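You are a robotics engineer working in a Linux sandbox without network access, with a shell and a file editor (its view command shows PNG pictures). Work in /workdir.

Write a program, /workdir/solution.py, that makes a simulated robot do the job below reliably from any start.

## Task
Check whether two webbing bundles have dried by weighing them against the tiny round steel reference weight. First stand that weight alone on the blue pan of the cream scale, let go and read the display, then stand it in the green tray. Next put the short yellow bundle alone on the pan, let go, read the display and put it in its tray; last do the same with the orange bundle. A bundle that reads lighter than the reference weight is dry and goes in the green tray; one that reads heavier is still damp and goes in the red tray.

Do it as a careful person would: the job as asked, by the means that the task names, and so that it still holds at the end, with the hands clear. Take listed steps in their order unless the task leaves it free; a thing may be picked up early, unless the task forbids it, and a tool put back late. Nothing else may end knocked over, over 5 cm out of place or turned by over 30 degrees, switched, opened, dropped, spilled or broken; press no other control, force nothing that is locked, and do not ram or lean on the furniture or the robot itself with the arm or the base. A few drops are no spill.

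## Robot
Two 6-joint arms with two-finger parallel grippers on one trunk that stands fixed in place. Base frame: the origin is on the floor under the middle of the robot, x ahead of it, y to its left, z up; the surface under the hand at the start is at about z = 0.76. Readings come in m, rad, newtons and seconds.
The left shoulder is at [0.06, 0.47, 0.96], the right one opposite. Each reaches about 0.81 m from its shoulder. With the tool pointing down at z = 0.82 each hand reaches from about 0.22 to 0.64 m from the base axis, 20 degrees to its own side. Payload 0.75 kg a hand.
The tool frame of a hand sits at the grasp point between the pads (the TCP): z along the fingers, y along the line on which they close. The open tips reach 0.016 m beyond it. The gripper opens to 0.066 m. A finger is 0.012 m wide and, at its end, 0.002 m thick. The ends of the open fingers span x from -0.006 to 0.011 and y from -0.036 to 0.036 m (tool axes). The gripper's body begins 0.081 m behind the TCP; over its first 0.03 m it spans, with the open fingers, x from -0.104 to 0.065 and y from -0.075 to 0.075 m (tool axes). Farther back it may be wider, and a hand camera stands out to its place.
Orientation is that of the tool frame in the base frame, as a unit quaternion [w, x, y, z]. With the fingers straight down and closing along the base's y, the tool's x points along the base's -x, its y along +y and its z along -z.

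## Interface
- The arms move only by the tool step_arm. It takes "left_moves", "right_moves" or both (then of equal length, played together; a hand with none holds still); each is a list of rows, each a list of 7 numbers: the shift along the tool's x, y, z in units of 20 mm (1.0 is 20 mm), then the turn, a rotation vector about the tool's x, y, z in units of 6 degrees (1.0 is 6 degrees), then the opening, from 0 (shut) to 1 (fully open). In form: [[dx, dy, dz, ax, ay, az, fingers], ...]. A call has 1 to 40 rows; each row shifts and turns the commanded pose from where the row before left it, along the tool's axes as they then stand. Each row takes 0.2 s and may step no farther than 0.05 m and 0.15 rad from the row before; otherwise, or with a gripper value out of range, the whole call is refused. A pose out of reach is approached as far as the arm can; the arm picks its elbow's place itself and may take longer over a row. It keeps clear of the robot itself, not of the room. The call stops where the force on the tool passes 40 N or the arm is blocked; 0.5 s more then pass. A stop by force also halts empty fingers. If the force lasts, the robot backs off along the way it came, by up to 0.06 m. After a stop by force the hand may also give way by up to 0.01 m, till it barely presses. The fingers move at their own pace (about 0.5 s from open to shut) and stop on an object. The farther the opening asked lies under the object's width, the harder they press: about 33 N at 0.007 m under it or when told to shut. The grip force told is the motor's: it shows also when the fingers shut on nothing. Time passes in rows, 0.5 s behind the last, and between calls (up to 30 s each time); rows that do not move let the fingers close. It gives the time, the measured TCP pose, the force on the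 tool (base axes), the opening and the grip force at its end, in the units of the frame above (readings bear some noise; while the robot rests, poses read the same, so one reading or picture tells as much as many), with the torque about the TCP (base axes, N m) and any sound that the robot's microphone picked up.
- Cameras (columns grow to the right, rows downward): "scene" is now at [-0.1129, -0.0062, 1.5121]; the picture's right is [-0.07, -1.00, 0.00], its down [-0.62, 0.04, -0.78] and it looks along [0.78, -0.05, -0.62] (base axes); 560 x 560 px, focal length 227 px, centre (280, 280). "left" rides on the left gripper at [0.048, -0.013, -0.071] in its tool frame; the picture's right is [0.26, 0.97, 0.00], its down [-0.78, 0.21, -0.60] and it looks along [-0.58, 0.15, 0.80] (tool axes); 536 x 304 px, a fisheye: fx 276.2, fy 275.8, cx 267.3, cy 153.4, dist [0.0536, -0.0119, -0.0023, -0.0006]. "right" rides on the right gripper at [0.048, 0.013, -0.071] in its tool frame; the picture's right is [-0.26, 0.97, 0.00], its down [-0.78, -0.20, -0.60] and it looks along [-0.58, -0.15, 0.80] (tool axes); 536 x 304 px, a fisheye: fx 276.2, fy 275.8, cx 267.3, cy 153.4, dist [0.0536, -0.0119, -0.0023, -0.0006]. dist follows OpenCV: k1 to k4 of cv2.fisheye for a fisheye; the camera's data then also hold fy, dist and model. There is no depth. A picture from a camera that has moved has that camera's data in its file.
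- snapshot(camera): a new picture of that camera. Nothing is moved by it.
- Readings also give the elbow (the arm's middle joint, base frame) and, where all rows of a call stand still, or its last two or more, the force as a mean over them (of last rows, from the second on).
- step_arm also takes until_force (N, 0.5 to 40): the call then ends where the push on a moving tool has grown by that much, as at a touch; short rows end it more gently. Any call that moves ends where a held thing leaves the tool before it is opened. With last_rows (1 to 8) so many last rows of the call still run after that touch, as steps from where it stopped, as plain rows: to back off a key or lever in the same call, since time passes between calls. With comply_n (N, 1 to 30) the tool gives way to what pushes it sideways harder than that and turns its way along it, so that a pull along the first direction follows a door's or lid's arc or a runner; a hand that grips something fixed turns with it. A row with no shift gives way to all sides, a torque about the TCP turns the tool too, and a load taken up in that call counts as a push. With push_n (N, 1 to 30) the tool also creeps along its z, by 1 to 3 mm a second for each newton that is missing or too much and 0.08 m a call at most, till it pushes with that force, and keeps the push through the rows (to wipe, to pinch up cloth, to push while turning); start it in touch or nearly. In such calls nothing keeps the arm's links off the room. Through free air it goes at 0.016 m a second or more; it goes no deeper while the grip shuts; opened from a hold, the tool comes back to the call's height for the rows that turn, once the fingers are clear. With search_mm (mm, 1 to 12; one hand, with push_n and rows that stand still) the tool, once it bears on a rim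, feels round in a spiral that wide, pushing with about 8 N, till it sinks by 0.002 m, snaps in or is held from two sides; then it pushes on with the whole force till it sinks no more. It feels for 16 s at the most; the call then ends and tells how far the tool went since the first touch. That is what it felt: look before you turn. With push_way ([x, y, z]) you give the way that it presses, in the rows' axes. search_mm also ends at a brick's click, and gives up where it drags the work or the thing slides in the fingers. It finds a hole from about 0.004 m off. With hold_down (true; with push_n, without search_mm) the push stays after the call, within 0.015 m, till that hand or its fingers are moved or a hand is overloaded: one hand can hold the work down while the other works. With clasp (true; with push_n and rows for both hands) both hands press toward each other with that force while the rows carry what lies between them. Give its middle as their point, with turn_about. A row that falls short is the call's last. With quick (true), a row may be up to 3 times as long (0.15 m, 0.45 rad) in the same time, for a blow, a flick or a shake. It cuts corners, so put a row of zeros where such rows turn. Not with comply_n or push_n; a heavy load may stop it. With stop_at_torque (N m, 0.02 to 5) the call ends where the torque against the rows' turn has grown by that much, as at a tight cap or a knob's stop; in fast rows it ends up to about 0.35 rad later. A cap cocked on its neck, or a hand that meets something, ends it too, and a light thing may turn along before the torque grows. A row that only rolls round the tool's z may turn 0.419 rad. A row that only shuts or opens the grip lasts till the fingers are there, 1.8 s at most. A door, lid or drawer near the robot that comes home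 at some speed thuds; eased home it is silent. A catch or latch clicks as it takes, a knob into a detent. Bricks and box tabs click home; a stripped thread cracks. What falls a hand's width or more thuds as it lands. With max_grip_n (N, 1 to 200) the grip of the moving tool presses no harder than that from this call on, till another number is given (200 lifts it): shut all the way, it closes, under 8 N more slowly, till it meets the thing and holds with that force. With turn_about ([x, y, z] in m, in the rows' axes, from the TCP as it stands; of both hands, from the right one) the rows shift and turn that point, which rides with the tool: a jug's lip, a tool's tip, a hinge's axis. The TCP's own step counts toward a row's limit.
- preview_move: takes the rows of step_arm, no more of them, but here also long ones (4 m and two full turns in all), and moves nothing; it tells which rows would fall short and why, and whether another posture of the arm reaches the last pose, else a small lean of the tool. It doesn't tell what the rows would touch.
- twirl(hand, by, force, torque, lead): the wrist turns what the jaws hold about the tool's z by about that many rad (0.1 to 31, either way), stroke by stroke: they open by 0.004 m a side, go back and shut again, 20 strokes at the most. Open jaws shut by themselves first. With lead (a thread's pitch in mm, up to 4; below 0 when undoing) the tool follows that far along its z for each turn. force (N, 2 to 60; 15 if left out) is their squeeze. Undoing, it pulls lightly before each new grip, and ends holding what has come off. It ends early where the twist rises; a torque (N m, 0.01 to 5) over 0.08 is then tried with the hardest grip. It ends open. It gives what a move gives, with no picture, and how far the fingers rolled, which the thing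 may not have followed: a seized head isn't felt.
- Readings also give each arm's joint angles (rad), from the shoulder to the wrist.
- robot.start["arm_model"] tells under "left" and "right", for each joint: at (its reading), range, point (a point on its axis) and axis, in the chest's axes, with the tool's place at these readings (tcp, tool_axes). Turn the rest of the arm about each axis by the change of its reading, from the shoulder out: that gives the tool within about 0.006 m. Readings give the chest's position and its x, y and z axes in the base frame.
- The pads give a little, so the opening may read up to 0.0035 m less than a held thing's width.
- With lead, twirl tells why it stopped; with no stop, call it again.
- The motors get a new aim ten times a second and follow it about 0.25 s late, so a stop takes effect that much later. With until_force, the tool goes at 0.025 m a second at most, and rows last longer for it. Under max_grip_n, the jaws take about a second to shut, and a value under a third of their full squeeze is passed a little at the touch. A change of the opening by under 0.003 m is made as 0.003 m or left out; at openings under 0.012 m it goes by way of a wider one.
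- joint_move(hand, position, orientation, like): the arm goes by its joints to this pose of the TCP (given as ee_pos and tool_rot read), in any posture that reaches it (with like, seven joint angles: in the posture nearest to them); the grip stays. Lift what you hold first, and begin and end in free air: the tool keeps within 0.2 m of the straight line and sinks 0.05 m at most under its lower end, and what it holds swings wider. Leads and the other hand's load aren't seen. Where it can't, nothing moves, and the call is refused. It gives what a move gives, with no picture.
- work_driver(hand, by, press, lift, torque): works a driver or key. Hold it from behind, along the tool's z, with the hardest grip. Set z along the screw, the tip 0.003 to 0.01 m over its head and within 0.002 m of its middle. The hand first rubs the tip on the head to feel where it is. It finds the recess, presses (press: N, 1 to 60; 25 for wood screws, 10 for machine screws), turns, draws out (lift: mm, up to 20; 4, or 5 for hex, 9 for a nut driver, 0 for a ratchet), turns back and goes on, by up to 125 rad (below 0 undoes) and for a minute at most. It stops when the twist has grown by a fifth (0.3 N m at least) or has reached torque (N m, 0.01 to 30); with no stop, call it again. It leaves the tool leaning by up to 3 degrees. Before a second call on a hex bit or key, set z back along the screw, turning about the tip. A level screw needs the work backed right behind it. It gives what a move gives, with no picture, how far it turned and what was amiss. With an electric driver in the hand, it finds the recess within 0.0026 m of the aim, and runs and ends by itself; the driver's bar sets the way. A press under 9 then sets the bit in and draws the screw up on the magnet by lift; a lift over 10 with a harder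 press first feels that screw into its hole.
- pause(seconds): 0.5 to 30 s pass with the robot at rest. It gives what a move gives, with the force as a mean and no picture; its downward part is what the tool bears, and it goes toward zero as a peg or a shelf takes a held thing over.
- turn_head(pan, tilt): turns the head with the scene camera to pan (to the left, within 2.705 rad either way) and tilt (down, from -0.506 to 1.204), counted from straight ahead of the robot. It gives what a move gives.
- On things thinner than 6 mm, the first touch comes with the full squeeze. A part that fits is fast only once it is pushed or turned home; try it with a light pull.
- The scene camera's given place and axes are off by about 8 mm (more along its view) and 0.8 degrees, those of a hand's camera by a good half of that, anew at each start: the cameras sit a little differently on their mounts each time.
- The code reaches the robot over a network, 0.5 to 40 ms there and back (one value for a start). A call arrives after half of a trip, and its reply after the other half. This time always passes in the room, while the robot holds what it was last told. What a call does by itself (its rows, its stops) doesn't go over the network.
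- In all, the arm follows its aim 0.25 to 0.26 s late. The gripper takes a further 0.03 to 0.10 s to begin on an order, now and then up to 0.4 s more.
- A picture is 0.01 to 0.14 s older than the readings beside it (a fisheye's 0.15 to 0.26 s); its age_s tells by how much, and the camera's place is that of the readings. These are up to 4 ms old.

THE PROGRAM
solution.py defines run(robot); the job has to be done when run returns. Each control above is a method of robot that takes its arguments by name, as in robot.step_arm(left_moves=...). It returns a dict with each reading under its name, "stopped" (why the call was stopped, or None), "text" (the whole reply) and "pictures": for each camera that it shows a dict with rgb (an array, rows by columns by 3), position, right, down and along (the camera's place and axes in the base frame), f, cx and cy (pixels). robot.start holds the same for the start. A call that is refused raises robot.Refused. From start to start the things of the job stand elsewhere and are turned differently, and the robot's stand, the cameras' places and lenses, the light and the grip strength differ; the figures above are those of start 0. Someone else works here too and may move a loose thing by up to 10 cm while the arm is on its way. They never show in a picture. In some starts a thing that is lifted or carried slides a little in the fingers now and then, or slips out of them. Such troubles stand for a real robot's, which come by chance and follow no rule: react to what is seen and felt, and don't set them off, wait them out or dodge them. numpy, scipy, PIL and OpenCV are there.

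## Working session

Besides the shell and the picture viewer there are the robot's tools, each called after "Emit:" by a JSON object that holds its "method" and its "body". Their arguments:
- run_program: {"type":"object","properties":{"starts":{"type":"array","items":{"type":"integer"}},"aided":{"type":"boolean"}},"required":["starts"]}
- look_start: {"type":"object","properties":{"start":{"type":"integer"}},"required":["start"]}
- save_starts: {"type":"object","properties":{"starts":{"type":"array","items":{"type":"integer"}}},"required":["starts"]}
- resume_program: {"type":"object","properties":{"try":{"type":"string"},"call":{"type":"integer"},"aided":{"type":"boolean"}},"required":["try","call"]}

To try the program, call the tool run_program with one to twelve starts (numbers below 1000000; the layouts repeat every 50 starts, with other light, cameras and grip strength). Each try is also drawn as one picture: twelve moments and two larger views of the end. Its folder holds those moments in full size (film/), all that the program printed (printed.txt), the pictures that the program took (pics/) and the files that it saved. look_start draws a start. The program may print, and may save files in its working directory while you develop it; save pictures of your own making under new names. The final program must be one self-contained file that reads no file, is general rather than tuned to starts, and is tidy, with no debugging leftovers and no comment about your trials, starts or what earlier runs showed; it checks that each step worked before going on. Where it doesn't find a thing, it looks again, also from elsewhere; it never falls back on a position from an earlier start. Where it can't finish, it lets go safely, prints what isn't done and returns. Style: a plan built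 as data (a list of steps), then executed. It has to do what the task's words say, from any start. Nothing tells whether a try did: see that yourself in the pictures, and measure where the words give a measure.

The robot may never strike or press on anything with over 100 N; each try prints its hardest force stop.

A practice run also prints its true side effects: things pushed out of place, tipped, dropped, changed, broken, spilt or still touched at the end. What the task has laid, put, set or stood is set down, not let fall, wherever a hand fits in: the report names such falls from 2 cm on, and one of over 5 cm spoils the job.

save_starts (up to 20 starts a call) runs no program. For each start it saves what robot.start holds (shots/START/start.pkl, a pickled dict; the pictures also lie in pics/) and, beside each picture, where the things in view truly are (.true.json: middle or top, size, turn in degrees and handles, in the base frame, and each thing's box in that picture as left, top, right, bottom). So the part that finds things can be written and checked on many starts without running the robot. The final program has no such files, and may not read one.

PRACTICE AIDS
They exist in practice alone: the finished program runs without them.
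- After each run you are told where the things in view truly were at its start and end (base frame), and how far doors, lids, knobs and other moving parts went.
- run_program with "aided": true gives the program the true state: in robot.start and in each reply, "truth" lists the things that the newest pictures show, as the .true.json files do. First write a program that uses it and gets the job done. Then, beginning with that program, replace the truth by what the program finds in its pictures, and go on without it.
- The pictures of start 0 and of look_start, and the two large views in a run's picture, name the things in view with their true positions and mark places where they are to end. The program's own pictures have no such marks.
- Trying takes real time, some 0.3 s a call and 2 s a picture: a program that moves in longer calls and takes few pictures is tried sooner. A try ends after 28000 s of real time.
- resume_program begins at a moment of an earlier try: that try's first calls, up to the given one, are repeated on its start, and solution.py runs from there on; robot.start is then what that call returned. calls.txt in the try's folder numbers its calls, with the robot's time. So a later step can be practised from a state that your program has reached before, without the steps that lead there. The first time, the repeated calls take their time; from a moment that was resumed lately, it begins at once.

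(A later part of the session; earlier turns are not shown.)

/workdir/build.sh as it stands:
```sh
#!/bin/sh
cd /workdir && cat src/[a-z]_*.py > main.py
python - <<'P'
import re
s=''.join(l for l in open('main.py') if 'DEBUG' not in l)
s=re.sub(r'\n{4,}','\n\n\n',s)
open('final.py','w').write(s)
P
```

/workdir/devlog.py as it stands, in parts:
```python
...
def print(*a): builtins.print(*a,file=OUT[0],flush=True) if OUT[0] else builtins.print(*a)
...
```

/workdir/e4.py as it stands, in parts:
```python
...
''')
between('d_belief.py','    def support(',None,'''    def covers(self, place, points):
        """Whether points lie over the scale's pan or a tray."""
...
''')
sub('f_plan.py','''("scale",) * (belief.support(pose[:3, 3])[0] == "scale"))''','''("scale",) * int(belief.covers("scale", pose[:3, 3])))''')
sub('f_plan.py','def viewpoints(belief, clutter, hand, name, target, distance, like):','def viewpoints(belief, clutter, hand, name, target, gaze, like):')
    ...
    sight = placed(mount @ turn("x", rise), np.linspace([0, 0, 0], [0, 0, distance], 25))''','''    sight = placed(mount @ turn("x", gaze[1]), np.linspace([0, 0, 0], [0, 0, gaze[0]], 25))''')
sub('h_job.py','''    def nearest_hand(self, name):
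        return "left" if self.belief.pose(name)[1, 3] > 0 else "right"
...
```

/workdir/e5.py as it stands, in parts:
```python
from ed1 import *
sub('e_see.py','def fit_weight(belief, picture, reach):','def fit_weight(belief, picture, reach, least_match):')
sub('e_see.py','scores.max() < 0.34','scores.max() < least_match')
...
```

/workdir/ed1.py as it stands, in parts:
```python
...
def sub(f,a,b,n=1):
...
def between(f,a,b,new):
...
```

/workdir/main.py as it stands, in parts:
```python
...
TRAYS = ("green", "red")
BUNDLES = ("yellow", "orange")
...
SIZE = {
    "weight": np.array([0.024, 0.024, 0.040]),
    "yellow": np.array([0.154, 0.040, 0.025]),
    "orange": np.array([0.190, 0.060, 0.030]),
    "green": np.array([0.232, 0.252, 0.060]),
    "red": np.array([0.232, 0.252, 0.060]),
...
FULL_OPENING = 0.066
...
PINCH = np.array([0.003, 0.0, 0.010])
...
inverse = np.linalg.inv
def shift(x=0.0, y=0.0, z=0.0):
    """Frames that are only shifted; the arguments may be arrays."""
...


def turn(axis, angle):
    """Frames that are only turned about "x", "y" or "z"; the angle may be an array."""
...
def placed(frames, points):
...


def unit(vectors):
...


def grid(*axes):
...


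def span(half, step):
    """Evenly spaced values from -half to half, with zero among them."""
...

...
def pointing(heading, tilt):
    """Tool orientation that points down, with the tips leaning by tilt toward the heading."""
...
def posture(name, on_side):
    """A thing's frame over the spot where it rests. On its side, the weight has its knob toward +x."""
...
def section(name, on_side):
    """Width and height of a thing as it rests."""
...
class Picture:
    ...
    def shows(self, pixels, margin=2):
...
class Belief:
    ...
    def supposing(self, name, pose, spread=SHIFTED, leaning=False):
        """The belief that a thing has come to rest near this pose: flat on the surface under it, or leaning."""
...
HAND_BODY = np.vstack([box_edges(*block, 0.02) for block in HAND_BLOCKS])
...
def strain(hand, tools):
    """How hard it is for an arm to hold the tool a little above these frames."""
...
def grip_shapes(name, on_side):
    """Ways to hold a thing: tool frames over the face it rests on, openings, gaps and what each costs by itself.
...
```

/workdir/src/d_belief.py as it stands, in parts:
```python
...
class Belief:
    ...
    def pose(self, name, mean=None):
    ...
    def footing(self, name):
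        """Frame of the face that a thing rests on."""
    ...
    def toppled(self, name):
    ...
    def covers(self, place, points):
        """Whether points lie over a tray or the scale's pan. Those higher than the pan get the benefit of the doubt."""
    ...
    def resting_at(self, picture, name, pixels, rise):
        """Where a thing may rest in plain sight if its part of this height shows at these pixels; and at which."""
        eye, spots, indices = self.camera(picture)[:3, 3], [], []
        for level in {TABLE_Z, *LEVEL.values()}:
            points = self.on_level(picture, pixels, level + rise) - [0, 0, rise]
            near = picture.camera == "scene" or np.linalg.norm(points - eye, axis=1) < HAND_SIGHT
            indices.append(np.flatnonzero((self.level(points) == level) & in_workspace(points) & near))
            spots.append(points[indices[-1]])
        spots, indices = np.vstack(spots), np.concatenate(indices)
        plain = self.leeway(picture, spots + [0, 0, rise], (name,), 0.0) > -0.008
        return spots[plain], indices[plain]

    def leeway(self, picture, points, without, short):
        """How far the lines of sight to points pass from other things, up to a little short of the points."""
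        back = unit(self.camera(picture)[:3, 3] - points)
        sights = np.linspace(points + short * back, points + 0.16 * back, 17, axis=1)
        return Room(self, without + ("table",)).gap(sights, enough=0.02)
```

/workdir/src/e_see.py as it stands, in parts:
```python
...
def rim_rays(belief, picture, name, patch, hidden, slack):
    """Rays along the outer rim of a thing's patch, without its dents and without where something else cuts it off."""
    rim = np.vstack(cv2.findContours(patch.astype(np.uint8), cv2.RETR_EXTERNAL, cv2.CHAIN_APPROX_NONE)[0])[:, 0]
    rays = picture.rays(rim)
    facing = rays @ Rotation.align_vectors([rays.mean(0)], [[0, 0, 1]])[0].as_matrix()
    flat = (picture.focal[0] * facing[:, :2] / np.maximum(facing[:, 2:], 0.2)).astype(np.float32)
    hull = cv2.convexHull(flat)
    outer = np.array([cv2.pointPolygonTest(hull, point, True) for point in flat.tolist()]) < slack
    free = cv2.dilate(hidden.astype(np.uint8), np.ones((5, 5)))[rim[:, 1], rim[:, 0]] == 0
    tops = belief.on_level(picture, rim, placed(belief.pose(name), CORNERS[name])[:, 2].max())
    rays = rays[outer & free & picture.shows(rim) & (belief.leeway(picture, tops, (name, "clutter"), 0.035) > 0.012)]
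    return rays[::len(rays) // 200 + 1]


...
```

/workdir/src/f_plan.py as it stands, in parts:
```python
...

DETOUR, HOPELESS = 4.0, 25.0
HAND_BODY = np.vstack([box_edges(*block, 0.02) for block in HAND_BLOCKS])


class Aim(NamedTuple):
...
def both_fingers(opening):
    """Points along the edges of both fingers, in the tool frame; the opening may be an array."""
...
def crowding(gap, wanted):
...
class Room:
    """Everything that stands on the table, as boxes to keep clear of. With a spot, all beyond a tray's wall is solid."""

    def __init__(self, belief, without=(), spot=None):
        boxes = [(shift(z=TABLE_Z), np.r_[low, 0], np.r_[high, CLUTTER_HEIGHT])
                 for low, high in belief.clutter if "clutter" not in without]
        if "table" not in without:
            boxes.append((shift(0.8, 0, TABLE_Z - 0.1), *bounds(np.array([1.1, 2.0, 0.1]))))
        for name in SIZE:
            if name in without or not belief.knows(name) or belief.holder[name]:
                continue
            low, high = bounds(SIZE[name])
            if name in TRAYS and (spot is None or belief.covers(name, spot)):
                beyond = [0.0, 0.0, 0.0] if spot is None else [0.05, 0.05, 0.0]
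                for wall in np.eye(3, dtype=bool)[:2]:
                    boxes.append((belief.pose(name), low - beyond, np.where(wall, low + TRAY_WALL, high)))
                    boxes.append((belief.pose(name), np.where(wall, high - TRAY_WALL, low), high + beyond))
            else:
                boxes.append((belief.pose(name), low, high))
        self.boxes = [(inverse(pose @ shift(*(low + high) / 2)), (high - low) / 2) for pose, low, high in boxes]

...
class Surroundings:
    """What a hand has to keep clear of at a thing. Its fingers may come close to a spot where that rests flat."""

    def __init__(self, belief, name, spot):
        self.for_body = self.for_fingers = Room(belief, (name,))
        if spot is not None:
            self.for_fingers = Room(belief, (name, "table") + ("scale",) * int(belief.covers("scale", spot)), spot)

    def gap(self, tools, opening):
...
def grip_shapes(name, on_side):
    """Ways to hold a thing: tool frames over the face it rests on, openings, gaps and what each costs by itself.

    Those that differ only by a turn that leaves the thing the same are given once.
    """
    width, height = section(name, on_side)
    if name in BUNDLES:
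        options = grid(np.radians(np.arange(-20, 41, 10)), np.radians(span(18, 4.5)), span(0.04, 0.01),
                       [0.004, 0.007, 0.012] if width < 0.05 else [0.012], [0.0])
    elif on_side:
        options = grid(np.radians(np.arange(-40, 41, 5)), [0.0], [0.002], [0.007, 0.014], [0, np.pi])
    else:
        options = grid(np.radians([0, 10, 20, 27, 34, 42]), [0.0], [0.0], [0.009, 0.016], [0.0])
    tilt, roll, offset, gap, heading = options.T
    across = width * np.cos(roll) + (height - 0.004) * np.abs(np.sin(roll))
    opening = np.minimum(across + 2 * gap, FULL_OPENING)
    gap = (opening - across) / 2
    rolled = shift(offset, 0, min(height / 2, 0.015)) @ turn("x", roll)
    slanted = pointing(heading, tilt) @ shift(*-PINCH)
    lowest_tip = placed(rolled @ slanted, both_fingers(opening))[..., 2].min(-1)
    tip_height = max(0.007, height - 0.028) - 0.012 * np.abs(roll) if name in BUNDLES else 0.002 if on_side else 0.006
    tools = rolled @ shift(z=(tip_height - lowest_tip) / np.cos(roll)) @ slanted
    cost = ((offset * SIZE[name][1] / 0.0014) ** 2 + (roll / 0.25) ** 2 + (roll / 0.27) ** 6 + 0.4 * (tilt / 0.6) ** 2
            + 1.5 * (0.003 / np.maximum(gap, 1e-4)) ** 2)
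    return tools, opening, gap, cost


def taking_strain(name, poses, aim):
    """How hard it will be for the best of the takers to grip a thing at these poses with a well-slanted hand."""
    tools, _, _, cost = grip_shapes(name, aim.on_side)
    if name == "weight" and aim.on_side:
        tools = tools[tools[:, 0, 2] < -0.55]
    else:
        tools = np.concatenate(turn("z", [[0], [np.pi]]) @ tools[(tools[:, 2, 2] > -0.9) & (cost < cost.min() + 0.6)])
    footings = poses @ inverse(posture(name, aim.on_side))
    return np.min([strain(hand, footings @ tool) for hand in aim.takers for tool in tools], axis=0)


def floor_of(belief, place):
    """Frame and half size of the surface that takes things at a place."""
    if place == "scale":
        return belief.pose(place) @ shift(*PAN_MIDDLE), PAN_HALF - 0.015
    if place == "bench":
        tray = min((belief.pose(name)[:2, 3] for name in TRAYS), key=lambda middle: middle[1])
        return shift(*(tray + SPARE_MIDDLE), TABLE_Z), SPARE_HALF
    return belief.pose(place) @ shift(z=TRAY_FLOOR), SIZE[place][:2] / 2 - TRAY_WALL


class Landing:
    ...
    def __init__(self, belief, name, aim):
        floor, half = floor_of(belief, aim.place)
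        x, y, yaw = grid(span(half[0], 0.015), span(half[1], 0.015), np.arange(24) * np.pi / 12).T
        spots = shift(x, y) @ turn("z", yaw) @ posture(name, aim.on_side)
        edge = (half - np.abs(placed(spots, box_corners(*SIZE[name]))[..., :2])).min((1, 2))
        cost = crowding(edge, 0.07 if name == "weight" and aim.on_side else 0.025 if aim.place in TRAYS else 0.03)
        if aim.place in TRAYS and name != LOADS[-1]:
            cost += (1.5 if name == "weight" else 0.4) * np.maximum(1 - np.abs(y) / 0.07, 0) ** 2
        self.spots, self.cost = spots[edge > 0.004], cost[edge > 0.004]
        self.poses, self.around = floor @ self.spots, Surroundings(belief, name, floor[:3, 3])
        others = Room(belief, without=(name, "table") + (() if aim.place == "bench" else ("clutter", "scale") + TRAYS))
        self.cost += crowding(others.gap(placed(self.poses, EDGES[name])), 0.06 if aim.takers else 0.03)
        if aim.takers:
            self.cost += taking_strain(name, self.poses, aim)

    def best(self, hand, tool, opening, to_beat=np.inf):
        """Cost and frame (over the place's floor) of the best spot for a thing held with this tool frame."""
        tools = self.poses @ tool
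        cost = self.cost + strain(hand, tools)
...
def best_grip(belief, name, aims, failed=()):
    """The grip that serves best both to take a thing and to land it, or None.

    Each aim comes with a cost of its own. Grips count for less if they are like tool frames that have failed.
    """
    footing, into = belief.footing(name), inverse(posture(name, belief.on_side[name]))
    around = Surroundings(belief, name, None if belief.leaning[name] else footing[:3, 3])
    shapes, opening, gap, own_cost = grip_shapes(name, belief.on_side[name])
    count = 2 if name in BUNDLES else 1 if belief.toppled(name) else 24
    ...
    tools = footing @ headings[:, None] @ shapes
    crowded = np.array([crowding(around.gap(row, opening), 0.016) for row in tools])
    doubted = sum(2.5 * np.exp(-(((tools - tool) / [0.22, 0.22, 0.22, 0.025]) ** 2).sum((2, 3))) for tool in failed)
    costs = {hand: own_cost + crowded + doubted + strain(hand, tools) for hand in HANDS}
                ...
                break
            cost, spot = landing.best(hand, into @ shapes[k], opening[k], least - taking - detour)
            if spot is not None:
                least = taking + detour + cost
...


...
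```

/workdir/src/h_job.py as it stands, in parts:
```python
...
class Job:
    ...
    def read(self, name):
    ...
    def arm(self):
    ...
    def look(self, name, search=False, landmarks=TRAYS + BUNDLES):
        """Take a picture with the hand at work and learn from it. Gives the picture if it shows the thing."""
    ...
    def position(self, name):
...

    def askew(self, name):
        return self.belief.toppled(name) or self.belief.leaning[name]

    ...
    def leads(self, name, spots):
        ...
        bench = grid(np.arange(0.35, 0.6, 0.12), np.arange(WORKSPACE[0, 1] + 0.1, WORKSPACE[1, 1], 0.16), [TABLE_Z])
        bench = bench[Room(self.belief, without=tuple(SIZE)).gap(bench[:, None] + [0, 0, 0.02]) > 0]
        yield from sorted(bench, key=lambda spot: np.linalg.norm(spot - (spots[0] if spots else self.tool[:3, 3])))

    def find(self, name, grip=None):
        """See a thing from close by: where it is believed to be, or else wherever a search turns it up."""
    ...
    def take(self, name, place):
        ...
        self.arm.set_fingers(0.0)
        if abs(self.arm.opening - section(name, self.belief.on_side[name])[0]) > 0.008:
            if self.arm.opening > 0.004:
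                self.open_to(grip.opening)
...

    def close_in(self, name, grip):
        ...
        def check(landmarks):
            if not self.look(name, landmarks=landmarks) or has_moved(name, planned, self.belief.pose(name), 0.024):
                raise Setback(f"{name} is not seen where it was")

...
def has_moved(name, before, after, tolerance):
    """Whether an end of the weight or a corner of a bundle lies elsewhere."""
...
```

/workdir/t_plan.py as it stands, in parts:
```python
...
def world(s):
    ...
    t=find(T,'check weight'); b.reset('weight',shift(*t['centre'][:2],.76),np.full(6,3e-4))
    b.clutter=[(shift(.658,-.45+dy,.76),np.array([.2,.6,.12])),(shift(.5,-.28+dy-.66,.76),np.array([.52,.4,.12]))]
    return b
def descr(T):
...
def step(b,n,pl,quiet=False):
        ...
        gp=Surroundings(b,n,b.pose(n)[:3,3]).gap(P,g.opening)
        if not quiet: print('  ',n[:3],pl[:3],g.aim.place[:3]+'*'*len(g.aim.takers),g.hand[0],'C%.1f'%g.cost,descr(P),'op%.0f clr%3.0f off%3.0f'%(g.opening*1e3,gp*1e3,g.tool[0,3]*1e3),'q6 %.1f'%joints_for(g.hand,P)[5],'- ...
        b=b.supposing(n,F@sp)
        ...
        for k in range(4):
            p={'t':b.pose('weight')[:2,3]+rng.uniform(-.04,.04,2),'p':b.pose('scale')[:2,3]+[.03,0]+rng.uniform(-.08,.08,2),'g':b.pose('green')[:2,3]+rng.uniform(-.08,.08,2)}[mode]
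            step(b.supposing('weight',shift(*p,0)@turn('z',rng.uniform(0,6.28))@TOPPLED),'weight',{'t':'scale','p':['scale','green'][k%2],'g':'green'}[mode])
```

```bash
cd /workdir; cat > /tmp/e.py <<'P'
import sys; sys.path.insert(0,'/workdir')
from ed1 import *
sub('f_plan.py','''    """Everything that stands on the table, as boxes to keep clear of. With a spot, all beyond a tray's wall is solid."""

    def __init__(self, belief, without=(), spot=None):
''','''    """Everything that stands on the table, as boxes to keep clear of.

    With a spot, all beyond the wall of a tray that holds it is solid, and so are the other trays, less their rims.
    """

    def __init__(self, belief, without=(), spot=None, rim=0.0):
''')
sub('f_plan.py','''                boxes.append((belief.pose(name), low, high))
''','''                boxes.append((belief.pose(name), low, high - [0, 0, rim * (name in TRAYS)]))
''')
sub('f_plan.py','''    def __init__(self, belief, name, spot):
''','''    def __init__(self, belief, name, spot, rim=0.0):
''')
sub('f_plan.py','''            self.for_fingers = Room(belief, (name, "table") + ("scale",) * int(belief.covers("scale", spot)), spot)
''','''            self.for_fingers = Room(belief, (name, "table") + ("scale",) * int(belief.covers("scale", spot)), spot, rim)
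''')
between('f_plan.py','    width, height = section(name, on_side)\n    if name in BUNDLES:','def taking_strain(','''    width, height = section(name, on_side)
    if name in BUNDLES:
        tilt, roll, offset, gap, skew = grid(np.radians(np.arange(-20, 41, 10)), np.radians(span(18, 4.5)), span(0.04, 0.01),
                                             [0.004, 0.007, 0.012] if width < 0.05 else [0.012], [0.0]).T
        across = width * np.cos(roll) + (height - 0.004) * np.abs(np.sin(roll))
        tip_height = max(0.007, height - 0.028) - 0.012 * np.abs(roll)
    elif on_side:
        skews = np.radians([0, 15, 30, 75, 90, 105, 150, 165])
        tilt, roll, gap, skew = grid(np.radians(np.arange(-40, 41, 5)), [0.0], [0.007, 0.014], np.r_[skews, skews + np.pi]).T
        offset, tip_height = 0.002 + 0.0055 * np.sin(skew) ** 2, 0.002
        across = width * np.abs(np.cos(skew)) + np.abs(np.sin(skew)) * (0.02 + 0.02 * np.sin(skew) ** 2)
    else:
        tilt, roll, offset, gap, skew = grid(np.radians([0, 10, 20, 27, 34, 42]), [0.0], [0.0], [0.009, 0.016], [0.0]).T
        across, tip_height = width, 0.006
    opening = np.minimum(across + 2 * gap, FULL_OPENING)
    gap = (opening - across) / 2
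    rolled = shift(offset, 0, min(height / 2, 0.015)) @ turn("x", roll)
    slanted = pointing(skew, tilt) @ shift(*-PINCH)
    lowest_tip = placed(rolled @ slanted, both_fingers(opening))[..., 2].min(-1)
    tools = rolled @ shift(z=(tip_height - lowest_tip) / np.cos(roll)) @ slanted
    cost = ((offset * SIZE[name][1] / 0.0014) ** 2 + (roll / 0.25) ** 2 + (roll / 0.27) ** 6 + 0.4 * (tilt / 0.6) ** 2
            + 1.5 * (0.003 / np.maximum(gap, 1e-4)) ** 2 + 4 * np.sin(2 * skew) ** 2 + np.sin(skew) ** 2)
    return tools, opening, gap, cost


def square(tools):
    """Whether tool frames over a lying thing close square across it."""
    return np.abs(tools[..., 0, 1]) < 0.01


''')
sub('f_plan.py','tools = tools[tools[:, 0, 2] < -0.55]','tools = tools[(tools[:, 0, 2] < -0.55) & square(tools)]')
sub('f_plan.py','''    around = Surroundings(belief, name, None if belief.leaning[name] else footing[:3, 3])
''','')
sub('f_plan.py','''    crowded = np.array([crowding(around.gap(row, opening), 0.016) for row in tools])
''','''    spot, crowded = None if belief.leaning[name] else footing[:3, 3], np.inf
    for rim, extra in ((0.0, 0.0), (YIELDING_RIM, 5.0))[:1 + (name == "weight")]:
        around = Surroundings(belief, name, spot, rim)
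        crowded = np.minimum(crowded, extra + np.array([crowding(around.gap(row, opening), 0.016) for row in tools]))
''')
sub('f_plan.py','''                break
            cost, spot = landing.best(''','''                break
            if belief.toppled(name) and not (aim.on_side or square(shapes[k])):
                continue
            cost, spot = landing.best(''')
sub('f_plan.py','DETOUR, HOPELESS = 4.0, 25.0\n','''DETOUR, HOPELESS = 4.0, 25.0
# Going down into a narrow gap, the fingers' slanted edges may ease a loose tray aside by this much of its height.
YIELDING_RIM = 0.025
''')
sub('d_belief.py','''    def leeway(self, picture, points, without, short):
        """How far the lines of sight to points pass from other things, up to a little short of the points."""
        back = unit(self.camera(picture)[:3, 3] - points)
''','''    def leeway(self, camera, points, without, short=0.0):
        """How far the lines of sight to points pass from other things, up to a little short of the points."""
        back = unit(camera[:3, 3] - points)
''')
sub('d_belief.py','self.leeway(picture, spots + [0, 0, rise], (name,), 0.0)','self.leeway(self.camera(picture), spots + [0, 0, rise], (name,))')
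sub('e_see.py','''    rays = rays[outer & free & picture.shows(rim) & (belief.leeway(picture, tops, (name, "clutter"), 0.035) > 0.012)]
''','''    free &= belief.leeway(belief.camera(picture), tops, (name, "clutter"), 0.035) > 0.012
    rays = rays[outer & free & picture.shows(rim)]
''')
sub('h_job.py','''            if not self.look(name, landmarks=landmarks) or has_moved(name, planned, self.belief.pose(name), 0.024):
''','''            accounted_for = self.look(name, landmarks=landmarks) or self.hidden(name)
            if not accounted_for or has_moved(name, planned, self.belief.pose(name), 0.024):
''')
sub('h_job.py','''    def askew(self, name):''','''    def hidden(self, name):
        """Whether something stands between a thing and the camera at work."""
        camera = self.tool @ self.belief.pose(self.hand + " camera")
        return self.belief.leeway(camera, self.position(name)[None], (name,))[0] < 0.007

    def askew(self, name):''')
sub('h_job.py','''        if abs(self.arm.opening - section(name, self.belief.on_side[name])[0]) > 0.008:
''','''        if not section(name, self.belief.on_side[name])[0] - 0.008 < self.arm.opening < grip.opening - 2 * grip.gap + 0.008:
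''')
sub('h_job.py','''        bench = bench[Room(self.belief, without=tuple(SIZE)).gap(bench[:, None] + [0, 0, 0.02]) > 0]
''','''        bench = bench[Room(self.belief, without=tuple(SIZE)).gap(bench[:, None] + [0, 0, 0.02]) > 0]
        beside = grid([-0.14, -0.07, 0.0], np.array([-1, 1]) * (SIZE["scale"][1] / 2 + 0.022), [0.0])
        bench = np.vstack([bench, placed(self.belief.pose("scale"), beside)])
''')
P
python /tmp/e.py; ./build.sh; python - <<'P'
import re
s=open('/workdir/t_plan.py').read()
s=s.replace("b.clutter=[(shift(.658,-.45+dy,.76),np.array([.2,.6,.12])),(shift(.5,-.28+dy-.66,.76),np.array([.52,.4,.12]))]","b.clutter=np.array([[(.265,-.28+dy-.86),(.76,-.28+dy-.46)],[(.558,-.75+dy),(.76,-.15+dy)]])")
s=s.replace("@TOPPLED","@(np.eye(4) if mode=='G' else posture('weight',True))")
s=s.replace("'g':b.pose('green')[:2,3]+rng.uniform(-.08,.08,2)}[mode]","'g':b.pose('green')[:2,3]+rng.uniform(-.088,.088,2),'s':b.pose('scale')[:2,3]+[rng.uniform(-.13,.02),-.177+rng.uniform(-.004,.004)],'G':b.pose('scale')[:2,3]+[rng.uniform(-.13,.02),-.177+rng.uniform(-.009,.009)]}[mode]")
s=s.replace("'g':'green'}[mode]","'g':['scale','green'][k%2],'s':'green','G':'green'}[mode]")
s=s.replace("g.aim.place[:3]+","'S'*g.aim.on_side+g.aim.place[:3]+")
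open('/workdir/t_plan.py','w').write(s)
P
python t_plan.py s 1 2 3 | cut -c1-210 & python t_plan.py G 4 5 > /tmp/b.txt; wait; cut -c1-210 /tmp/b.txt
```

```text
1   weight green NONE [ 0.519 -0.123  0.772] [ 0.02 -1.    0.  ] 0.2
   wei gre Sben** r C18.8 [ 0.455 -0.134  0.781] hd  86 tilt 10 roll  0 op43 clr -8 off  9 q6 -0.9 -> [ 0.433 -0.63   0.781] hd -45 tilt 10 roll  0 c0.0 clr28 [ 2.  -0.1  0.5  0.5] 0.9s
   wei gre Ssca** r C7.9 [ 0.438 -0.629  0.781] hd-120 tilt 35 roll  0 op66 clr 16 off  9 q6 2.3 -> [ 0.543 -0.01   0.885] hd  45 tilt 35 roll  0 c0.1 clr41 [ 1.   0.   0.7 -0. ] 6.9s
   wei gre sca* l C7.4 [ 0.546 -0.009  0.885] hd -45 tilt 40 roll -0 op52 clr 33 off  9 q6 0.0 -> [0.494 0.078 0.883] hd  75 tilt-50 roll -0 c2.7 clr12 [ 1.2 -1.   1.2 -1.4] 0.4s
   wei gre gre r C0.9 [0.488 0.066 0.889] hd  45 tilt 42 roll  0 op56 clr 33 off -4 q6 0.2 -> [ 0.424 -0.211  0.789] hd 105 tilt 42 roll  0 c0.3 clr28 [ 1.8  1.   0.9 -2.2] 0.2s
   weight green NONE [ 0.428 -0.123  0.772] [-0.715 -0.699  0.   ] 0.2
   wei gre Sben** r C15.1 [ 0.404 -0.132  0.781] hd  94 tilt 15 roll  0 op52 clr -8 off  9 q6 -1.2 -> [ 0.431 -0.63   0.781] hd -75 tilt 15 roll  0 c0.1 clr33 [ 2.  -0.4  0.6  1.3] 2.4s
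   wei gre Ssca** r C8.4 [ 0.428 -0.622  0.778] hd 105 tilt-35 roll -0 op52 clr 21 off  6 q6 -0.9 -> [ 0.506 -0.019  0.882] hd -90 tilt-35 roll -0 c1.8 clr26 [0.9 0.6 1.  2. ] 16.8s
   wei gre sca* l C5.6 [ 0.506 -0.002  0.881] hd  90 tilt-40 roll  0 op52 clr 23 off  5 q6 -2.0 -> [ 0.506 -0.008  0.887] hd -90 tilt 50 roll  0 c0.6 clr18 [ 1.  -0.9  0.9  1.4] 3.2s
   wei gre gre r C0.4 [ 0.505 -0.015  0.89 ] hd  45 tilt 27 roll  0 op56 clr 58 off -1 q6 0.0 -> [ 0.45  -0.209  0.79 ] hd  90 tilt 27 roll  0 c0.1 clr33 [ 1.8  0.7  0.7 -1.7] 0.1s
2   weight green NONE [ 0.435 -0.133  0.772] [-0.925 -0.38   0.   ] 0.2
   weight green NONE [ 0.51  -0.134  0.772] [-0.998 -0.068  0.   ] 0.2
   weight green NONE [ 0.416 -0.126  0.772] [-0.429 -0.903  0.   ] 0.2
   wei gre Sben** r C15.1 [ 0.453 -0.13   0.781] hd  89 tilt 15 roll  0 op66 clr -8 off  9 q6 -1.1 -> [ 0.41  -0.641  0.781] hd -75 tilt 15 roll  0 c0.1 clr29 [ 2.1 -0.4  0.5  1.3] 0.7s
   wei gre gre r C5.5 [ 0.409 -0.641  0.781] hd-165 tilt 40 roll -0 op52 clr 10 off  9 q6 2.7 -> [ 0.401 -0.345  0.783] hd  60 tilt-50 roll -0 c3.3 clr3 [ 1.4 -0.4  1.6 -0.4] 17.7s
3   weight green NONE [ 0.477 -0.146  0.772] [-0.775  0.632  0.   ] 0.1
   weight green NONE [ 0.48  -0.131  0.772] [ 0.986 -0.169  0.   ] 0.1
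   wei gre Sben** r C18.7 [ 0.398 -0.135  0.781] hd  88 tilt 10 roll -0 op47 clr -8 off  9 q6 -0.9 -> [ 0.458 -0.611  0.781] hd -60 tilt 10 roll -0 c0.1 clr30 [ 1.9 -0.2  0.6  0.9] 0.7s
   wei gre gre r C2.2 [ 0.457 -0.603  0.778] hd  90 tilt-35 roll  0 op52 clr 11 off  6 q6 -1.0 -> [ 0.475 -0.348  0.787] hd -75 tilt 55 roll  0 c1.4 clr14 [ 1.6 -0.9  1.4  2.4] 12.4s
   wei gre Sben** r C22.0 [ 0.429 -0.134  0.781] hd  85 tilt 10 roll  0 op47 clr -9 off  9 q6 -0.9 -> [ 0.429 -0.601  0.781] hd  30 tilt 10 roll  0 c0.1 clr37 [ 2.   0.2  0.6 -1.1] 0.6s
   wei gre sca* r C5.2 [ 0.427 -0.604  0.781] hd  60 tilt 35 roll -0 op52 clr 13 off  9 q6 -2.3 -> [ 0.519 -0.036  0.882] hd-105 tilt-55 roll -0 c0.4 clr29 [1.4 1.2 0.6 1.5] 18.2s
   wei gre gre r C0.4 [ 0.52  -0.028  0.89 ] hd  45 tilt 27 roll  0 op56 clr 58 off  2 q6 -0.0 -> [ 0.45  -0.209  0.79 ] hd  90 tilt 27 roll  0 c0.1 clr33 [ 1.8  0.7  0.7 -1.7] 0.1s
4   weight green NONE [ 0.526 -0.134  0.76 ] [0. 0. 1.] 0.1
   wei gre gre r C13.1 [ 0.486 -0.132  0.785] hd  84 tilt 20 roll  0 op56 clr-11 off  0 q6 -1.1 -> [ 0.45  -0.207  0.789] hd  90 tilt 20 roll  0 c0.1 clr33 [ 1.7  0.5  0.7 -1.5] 0.2s
   wei gre gre r C14.1 [ 0.473 -0.133  0.785] hd  83 tilt 20 roll  0 op42 clr-11 off  0 q6 -1.1 -> [ 0.45  -0.207  0.789] hd  75 tilt 20 roll  0 c0.1 clr27 [ 1.8  0.5  0.6 -1.2] 0.2s
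   weight green NONE [ 0.511 -0.141  0.76 ] [0. 0. 1.] 0.1
5   wei gre gre r C8.5 [ 0.402 -0.126  0.785] hd  85 tilt 20 roll  0 op42 clr -6 off  1 q6 -1.1 -> [ 0.45  -0.207  0.789] hd  75 tilt 20 roll  0 c0.1 clr27 [ 1.8  0.5  0.6 -1.2] 0.2s
   wei gre gre r C15.1 [ 0.404 -0.134  0.785] hd  83 tilt 20 roll  0 op56 clr-11 off -1 q6 -1.1 -> [ 0.45  -0.207  0.789] hd  90 tilt 20 roll  0 c0.1 clr33 [ 1.7  0.5  0.7 -1.5] 0.2s
   weight green NONE [ 0.501 -0.143  0.76 ] [0. 0. 1.] 0.1
   weight green NONE [ 0.515 -0.139  0.76 ] [0. 0. 1.] 0.1
```

```bash
cd /workdir; grep -h " survey" runs/018*/dev.txt | cut -c1-400; cat > /tmp/t.py <<'P'
import sys; sys.path.insert(0,'/workdir')
from t_plan import *
b=world(2)
for x,y,yaw in [(.435,-.134,np.arctan2(-.38,-.925)),(.46,-.134,0),(.46,-.142,0),(.46,-.126,0)]:
    c=b.supposing('weight',shift(x,y,0)@turn('z',yaw)@posture('weight',True)); F=c.footing('weight')
    sh,op,gap,own=grip_shapes('weight',True); T=F@sh
    A=Surroundings(c,'weight',F[:3,3],.025); g=A.gap(T,op)
    tot=own+crowding(g,.016)+strain('right',T)
    for k in np.argsort(tot)[:3]:
        P=placed(T[k],both_fingers(op[k]))
        print(x,y,descr(T[k]),'own %.1f gap %.1f tot %.1f'%(own[k],g[k]*1e3,tot[k]),'body %.1f'%(1e3*A.for_body.gap(placed(T[k],HAND_BODY))),'scale %.1f'%(1e3*Room(c,('weight','table','green')).gap(P)),'tray %.1f'%(1e3*Room(c,('weight','table','scale'),F[:3,3]).gap(P)))
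P
python /tmp/t.py
```

```text
 survey {'yellow': '[492.1 -498.6]', 'orange': '[323.3 331.7]', 'green': '[445.3 -280.1]', 'red': '[515.6 329.8]', 'scale': '[520.6 42.9]'} [('[265.0 -1138.5]', '[760.0 -738.5]'), ('[549.4 -768.1]', '[756.0 -154.9]')]
 survey {'yellow': '[487.5 -504.3]', 'orange': '[351.5 337.8]', 'green': '[450.3 -282.4]', 'red': '[522.4 326.4]', 'scale': '[526.5 39.8]'} [('[265.0 -1147.1]', '[760.0 -747.1]'), ('[562.3 -773.6]', '[759.5 -172.9]')]
 survey {'yellow': '[478.8 -453.9]', 'orange': '[319.9 343.1]', 'green': '[450.5 -278.1]', 'red': '[518.2 333.5]', 'scale': '[523.7 46.5]'} [('[265.0 -1139.2]', '[760.0 -739.2]'), ('[550.9 -774.3]', '[758.7 -155.4]')]
 survey {'yellow': '[476.7 -490.6]', 'orange': '[357.7 420.0]', 'green': '[456.8 -284.6]', 'red': '[524.6 324.3]', 'scale': '[529.0 38.4]'} [('[265.0 -1144.8]', '[760.0 -744.8]'), ('[561.6 -773.1]', '[757.1 -166.0]')]
0.435 -0.134 [ 0.428 -0.136  0.781] hd  97 tilt 10 roll  0 own 2.1 gap -3.7 tot 15.2 body 2.4 scale -1.8 tray -11.3
0.435 -0.134 [ 0.428 -0.136  0.781] hd  97 tilt 10 roll  0 own 2.3 gap -3.6 tot 15.2 body 2.4 scale -1.3 tray -11.3
0.435 -0.134 [ 0.428 -0.136  0.781] hd  97 tilt 15 roll  0 own 2.1 gap -4.8 tot 17.6 body 10.1 scale 4.4 tray -13.2
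0.46 -0.134 [ 0.468 -0.133  0.781] hd  90 tilt 10 roll  0 own 1.1 gap 2.9 tot 3.9 body 9.2 scale 2.9 tray -5.5
0.46 -0.134 [ 0.468 -0.133  0.781] hd  90 tilt 10 roll  0 own 1.3 gap 2.9 tot 4.1 body 9.2 scale 2.9 tray -5.5
0.46 -0.134 [ 0.468 -0.134  0.781] hd  90 tilt 15 roll  0 own 1.2 gap 0.9 tot 5.0 body 15.5 scale 9.1 tray -7.7
0.46 -0.142 [ 0.468 -0.14   0.78 ] hd  90 tilt  5 roll  0 own 1.1 gap -1.6 tot 10.0 body 9.5 scale 4.5 tray -8.1
0.46 -0.142 [ 0.468 -0.14   0.78 ] hd  90 tilt  5 roll  0 own 1.3 gap -1.6 tot 10.2 body 9.5 scale 4.5 tray -8.1
0.46 -0.142 [ 0.468 -0.139  0.78 ] hd  90 tilt  0 roll  0 own 1.1 gap -3.0 tot 12.8 body 2.0 scale -3.0 tray -4.5
0.46 -0.126 [ 0.468 -0.127  0.781] hd  90 tilt 20 roll  0 own 1.2 gap 4.9 tot 3.2 body 15.5 scale 6.7 tray -5.7
0.46 -0.126 [ 0.468 -0.127  0.781] hd  90 tilt 20 roll  0 own 1.4 gap 4.9 tot 3.4 body 15.5 scale 6.7 tray -5.7
0.46 -0.126 [ 0.468 -0.128  0.782] hd  90 tilt 25 roll  0 own 1.3 gap 2.3 tot 4.3 body 15.5 scale 6.3 tray -8.9
```

```bash
cd /workdir; cat > /tmp/e.py <<'P'
import sys; sys.path.insert(0,'/workdir')
from ed1 import *
sub('f_plan.py','''        skews = np.radians([0, 15, 30, 75, 90, 105, 150, 165])
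        tilt, roll, gap, skew = grid(np.radians(np.arange(-40, 41, 5)), [0.0], [0.007, 0.014], np.r_[skews, skews + np.pi]).T
''','''        skews = span(np.pi, np.pi / 24)[1:]
        skews = skews[np.abs(np.abs(np.sin(skews)) - 0.72) > 0.18]
        tilt, roll, gap, skew = np.vstack([grid(span(0.7, 0.09), [0.0], [0.014], [0, np.pi]),
                                           grid(span(0.7, 0.175), [0.0], [0.007], skews)]).T
''')
between('f_plan.py','def taking_strain(','def square(' if False else 'def floor_of(','''def next_grips(name, poses, aim):
    """For a thing at these poses, the least strain with which a taker grips it with a well-slanted hand, and how."""
    tools, _, _, cost = grip_shapes(name, aim.on_side)
    if name == "weight" and aim.on_side:
        tools = tools[(tools[:, 0, 2] < -0.6) & square(tools)]
    else:
        tools = np.concatenate(turn("z", [[0], [np.pi]]) @ tools[(tools[:, 2, 2] > -0.9) & (cost < cost.min() + 0.6)])
    footings = poses @ inverse(posture(name, aim.on_side))
    strains = np.array([np.min([strain(hand, footings @ tool) for hand in aim.takers], axis=0) for tool in tools])
    return strains.min(0), footings @ tools[strains.argmin(0)]


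''')
sub('f_plan.py','''        if aim.takers:
            self.cost += taking_strain(name, self.poses, aim)
''','''        if aim.takers:
            taking, tools = next_grips(name, self.poses, aim)
            easy = np.flatnonzero(self.cost + taking < 3)
            taking[easy] += crowding(self.around.gap(tools[easy], section(name, aim.on_side)[0] + 0.02), 0.016) - 3
            self.cost += taking + 3
''')
sub('f_plan.py','''        cost = crowding(edge, 0.07 if name == "weight" and aim.on_side else 0.025 if aim.place in TRAYS else 0.03)
''','''        cost = crowding(edge, 0.025 if aim.place in TRAYS else 0.075 if name == "weight" else 0.03)
''')
P
python /tmp/e.py; ./build.sh; python t_plan.py s 1 2 3 | cut -c1-210 & python t_plan.py g 4 5 6 > /tmp/b.txt; wait; cut -c1-210 /tmp/b.txt
```

```text
1   weight green NONE [ 0.519 -0.123  0.772] [ 0.02 -1.    0.  ] 0.1
   wei gre Sben** r C16.2 [ 0.455 -0.134  0.781] hd  93 tilt 10 roll -0 op40 clr -7 off  9 q6 -1.1 -> [ 0.391 -0.544  0.781] hd -68 tilt 10 roll -0 c0.1 clr53 [ 2.2 -0.3  0.5  1.3] 1.8s
   wei gre gre r C1.1 [ 0.395 -0.55   0.777] hd -60 tilt-40 roll  0 op52 clr 17 off  5 q6 0.4 -> [ 0.462 -0.349  0.787] hd -75 tilt 50 roll  0 c0.4 clr23 [ 1.6 -0.8  1.3  2.4] 7.4s
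   weight green NONE [ 0.428 -0.123  0.772] [-0.715 -0.699  0.   ] 0.1
   wei gre Sben** r C15.2 [ 0.404 -0.132  0.781] hd  94 tilt 15 roll  0 op52 clr -8 off  9 q6 -1.2 -> [ 0.404 -0.529  0.781] hd -75 tilt 15 roll  0 c0.2 clr36 [ 2.2 -0.5  0.6  1.7] 3.0s
   wei gre gre r C1.1 [ 0.406 -0.537  0.777] hd -75 tilt-40 roll  0 op52 clr 20 off  5 q6 0.5 -> [ 0.462 -0.349  0.787] hd -75 tilt 50 roll  0 c0.4 clr23 [ 1.6 -0.8  1.3  2.4] 9.9s
2   wei gre Sben** r C23.5 [ 0.417 -0.139  0.781] hd  90 tilt 10 roll  0 op57 clr-10 off  9 q6 -1.0 -> [ 0.404 -0.636  0.781] hd -23 tilt 10 roll  0 c0.2 clr30 [ 2.1  0.   0.5 -0.1] 1.7s
   wei gre gre r C1.2 [ 0.403 -0.632  0.777] hd  90 tilt-40 roll  0 op52 clr 16 off  5 q6 -0.7 -> [ 0.462 -0.349  0.787] hd -75 tilt 50 roll  0 c0.4 clr23 [ 1.6 -0.8  1.3  2.4] 7.8s
   weight green NONE [ 0.51  -0.134  0.772] [-0.998 -0.068  0.   ] 0.1
   weight green NONE [ 0.416 -0.126  0.772] [-0.429 -0.903  0.   ] 0.2
   wei gre Sben** r C18.0 [ 0.453 -0.131  0.781] hd  89 tilt 20 roll  0 op54 clr-10 off  9 q6 -1.2 -> [ 0.369 -0.602  0.781] hd-120 tilt 20 roll  0 c0.9 clr40 [ 2.1 -0.5  0.8  2.2] 1.7s
   wei gre gre r C1.3 [ 0.372 -0.604  0.777] hd -30 tilt-40 roll  0 op52 clr 12 off  5 q6 0.1 -> [ 0.462 -0.349  0.787] hd -75 tilt 50 roll  0 c0.4 clr23 [ 1.6 -0.8  1.3  2.4] 4.7s
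3   weight green NONE [ 0.477 -0.146  0.772] [-0.775  0.632  0.   ] 0.1
   weight green NONE [ 0.48  -0.131  0.772] [ 0.986 -0.169  0.   ] 0.1
   wei gre Sben** r C18.9 [ 0.398 -0.135  0.781] hd  88 tilt 10 roll -0 op47 clr -8 off  9 q6 -0.9 -> [ 0.401 -0.543  0.781] hd  90 tilt 10 roll -0 c0.3 clr60 [ 2.1  0.2  0.7 -2.1] 1.8s
   wei gre gre r C1.1 [ 0.398 -0.55   0.777] hd-120 tilt-40 roll  0 op52 clr 17 off  5 q6 0.7 -> [ 0.462 -0.349  0.787] hd -75 tilt 50 roll  0 c0.4 clr23 [ 1.6 -0.8  1.3  2.4] 10.8s
   wei gre Sben** r C17.9 [ 0.429 -0.134  0.781] hd  93 tilt 10 roll -0 op45 clr -6 off  9 q6 -1.1 -> [ 0.416 -0.543  0.781] hd  37 tilt 10 roll -0 c0.1 clr45 [ 2.1  0.3  0.5 -1.2] 1.8s
   wei gre gre r C1.1 [ 0.411 -0.55   0.777] hd-120 tilt-40 roll  0 op52 clr 17 off  5 q6 0.7 -> [ 0.462 -0.349  0.787] hd -75 tilt 50 roll  0 c0.4 clr23 [ 1.6 -0.8  1.3  2.4] 10.7s
4   wei sca Sben** r C6.3 [ 0.472 -0.304  0.785] hd -35 tilt 10 roll  0 op52 clr 20 off  9 q6 1.2 -> [ 0.418 -0.544  0.781] hd -60 tilt 10 roll  0 c0.1 clr36 [ 2.1 -0.3  0.6  1.1] 2.5s
   wei sca sca r C1.1 [ 0.422 -0.55   0.777] hd -60 tilt-40 roll  0 op52 clr 15 off  5 q6 0.4 -> [ 0.561 -0.001  0.887] hd  15 tilt 50 roll  0 c0.5 clr19 [ 1.  -0.8  0.7  1.1] 0.8s
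   wei gre Sben** r C7.9 [ 0.434 -0.201  0.785] hd  69 tilt 20 roll  0 op54 clr 14 off  9 q6 -1.0 -> [ 0.381 -0.561  0.781] hd  45 tilt 20 roll  0 c0.3 clr60 [ 2.3  0.7  0.5 -1.9] 3.0s
   wei gre gre r C1.1 [ 0.384 -0.563  0.777] hd -45 tilt-40 roll  0 op52 clr 22 off  5 q6 0.3 -> [ 0.462 -0.349  0.787] hd -75 tilt 50 roll  0 c0.4 clr23 [ 1.6 -0.8  1.3  2.4] 4.8s
   wei sca Sben** r C7.8 [ 0.457 -0.203  0.785] hd  68 tilt 20 roll  0 op54 clr 15 off  9 q6 -1.0 -> [ 0.381 -0.561  0.781] hd  45 tilt 20 roll  0 c0.3 clr60 [ 2.3  0.7  0.5 -1.9] 1.7s
   wei sca sca r C1.1 [ 0.384 -0.563  0.777] hd -45 tilt-40 roll  0 op52 clr 22 off  5 q6 0.3 -> [ 0.561 -0.001  0.887] hd  15 tilt 50 roll  0 c0.5 clr19 [ 1.  -0.8  0.7  1.1] 0.8s
   wei gre gre r C4.8 [ 0.475 -0.283  0.785] hd -15 tilt 40 roll -0 op52 clr 13 off  9 q6 2.2 -> [ 0.401 -0.345  0.783] hd  60 tilt-50 roll -0 c3.2 clr3 [ 1.4 -0.4  1.6 -0.4] 10.8s
5   wei sca Sben** r C10.1 [ 0.374 -0.307  0.783] hd -13 tilt-20 roll -0 op57 clr 10 off  7 q6 0.5 -> [ 0.368 -0.531  0.779] hd  22 tilt-20 roll -0 c0.3 clr33 [ 2.  -0.2  1.  -0.4] 1.7s
   wei sca sca r C1.1 [ 0.362 -0.537  0.777] hd -90 tilt-40 roll  0 op52 clr 22 off  5 q6 0.5 -> [0.546 0.    0.887] hd  15 tilt 50 roll  0 c0.5 clr19 [ 1.1 -0.8  0.7  1.2] 1.0s
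   wei gre Sben** r C7.7 [ 0.511 -0.291  0.785] hd   8 tilt 10 roll  0 op54 clr 14 off  9 q6 0.3 -> [ 0.392 -0.548  0.781] hd-150 tilt 10 roll  0 c0.3 clr45 [ 2.  -0.2  0.8  2.6] 1.7s
   wei gre gre r C1.1 [ 0.395 -0.55   0.777] hd -60 tilt-40 roll  0 op52 clr 16 off  5 q6 0.4 -> [ 0.462 -0.349  0.787] hd -75 tilt 50 roll  0 c0.4 clr23 [ 1.6 -0.8  1.3  2.4] 7.6s
   wei sca sca r C6.3 [ 0.398 -0.21   0.785] hd   1 tilt 30 roll -0 op38 clr  1 off  9 q6 1.8 -> [ 0.533 -0.021  0.881] hd-105 tilt-60 roll -0 c1.6 clr16 [1.3 1.4 0.6 1.4] 0.6s
   wei gre Sben** r C6.2 [ 0.415 -0.336  0.784] hd 115 tilt -5 roll  0 op52 clr 16 off  8 q6 -1.5 -> [ 0.392 -0.546  0.78 ] hd -60 tilt -5 roll  0 c0.0 clr34 [2.1 0.1 0.7 0.7] 13.9s
   wei gre gre r C1.1 [ 0.395 -0.55   0.777] hd -60 tilt-40 roll  0 op52 clr 16 off  5 q6 0.4 -> [ 0.462 -0.349  0.787] hd -75 tilt 50 roll  0 c0.4 clr23 [ 1.6 -0.8  1.3  2.4] 7.3s
6   wei sca Sben** r C8.3 [ 0.537 -0.256  0.785] hd   4 tilt 20 roll -0 op43 clr 10 off  9 q6 0.6 -> [ 0.391 -0.542  0.781] hd -75 tilt 20 roll -0 c0.2 clr33 [ 2.3 -0.7  0.6  1.9] 1.7s
   wei sca sca r C1.1 [ 0.395 -0.55   0.777] hd -60 tilt-40 roll  0 op52 clr 17 off  5 q6 0.4 -> [ 0.561 -0.001  0.887] hd  15 tilt 50 roll  0 c0.5 clr19 [ 1.  -0.8  0.7  1.1] 0.8s
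   wei gre Sben** r C8.1 [ 0.5   -0.349  0.782] hd 134 tilt-30 roll  0 op54 clr 14 off  6 q6 -1.3 -> [ 0.39  -0.566  0.778] hd -45 tilt-30 roll  0 c0.4 clr23 [1.7 0.2 1.3 0.3] 2.0s
   wei gre gre r C1.2 [ 0.382 -0.563  0.777] hd-135 tilt-40 roll  0 op52 clr 22 off  5 q6 0.6 -> [ 0.462 -0.349  0.787] hd -75 tilt 50 roll  0 c0.4 clr23 [ 1.6 -0.8  1.3  2.4] 11.8s
   wei sca Sben** r C6.7 [ 0.385 -0.218  0.783] hd -30 tilt-20 roll -0 op38 clr 16 off  7 q6 0.8 -> [ 0.393 -0.552  0.779] hd  45 tilt-20 roll -0 c0.3 clr29 [ 2.  -0.3  0.9 -0.6] 2.4s
   wei sca sca r C1.3 [ 0.382 -0.563  0.777] hd-135 tilt-40 roll  0 op52 clr 22 off  5 q6 0.6 -> [ 0.561 -0.001  0.887] hd  15 tilt 50 roll  0 c0.5 clr19 [ 1.  -0.8  0.7  1.1] 1.5s
   wei gre gre r C4.1 [ 0.415 -0.215  0.785] hd 132 tilt 40 roll -0 op52 clr 23 off  9 q6 -2.3 -> [ 0.401 -0.345  0.783] hd  60 tilt-50 roll -0 c3.2 clr3 [ 1.4 -0.4  1.6 -0.4] 8.6s
```

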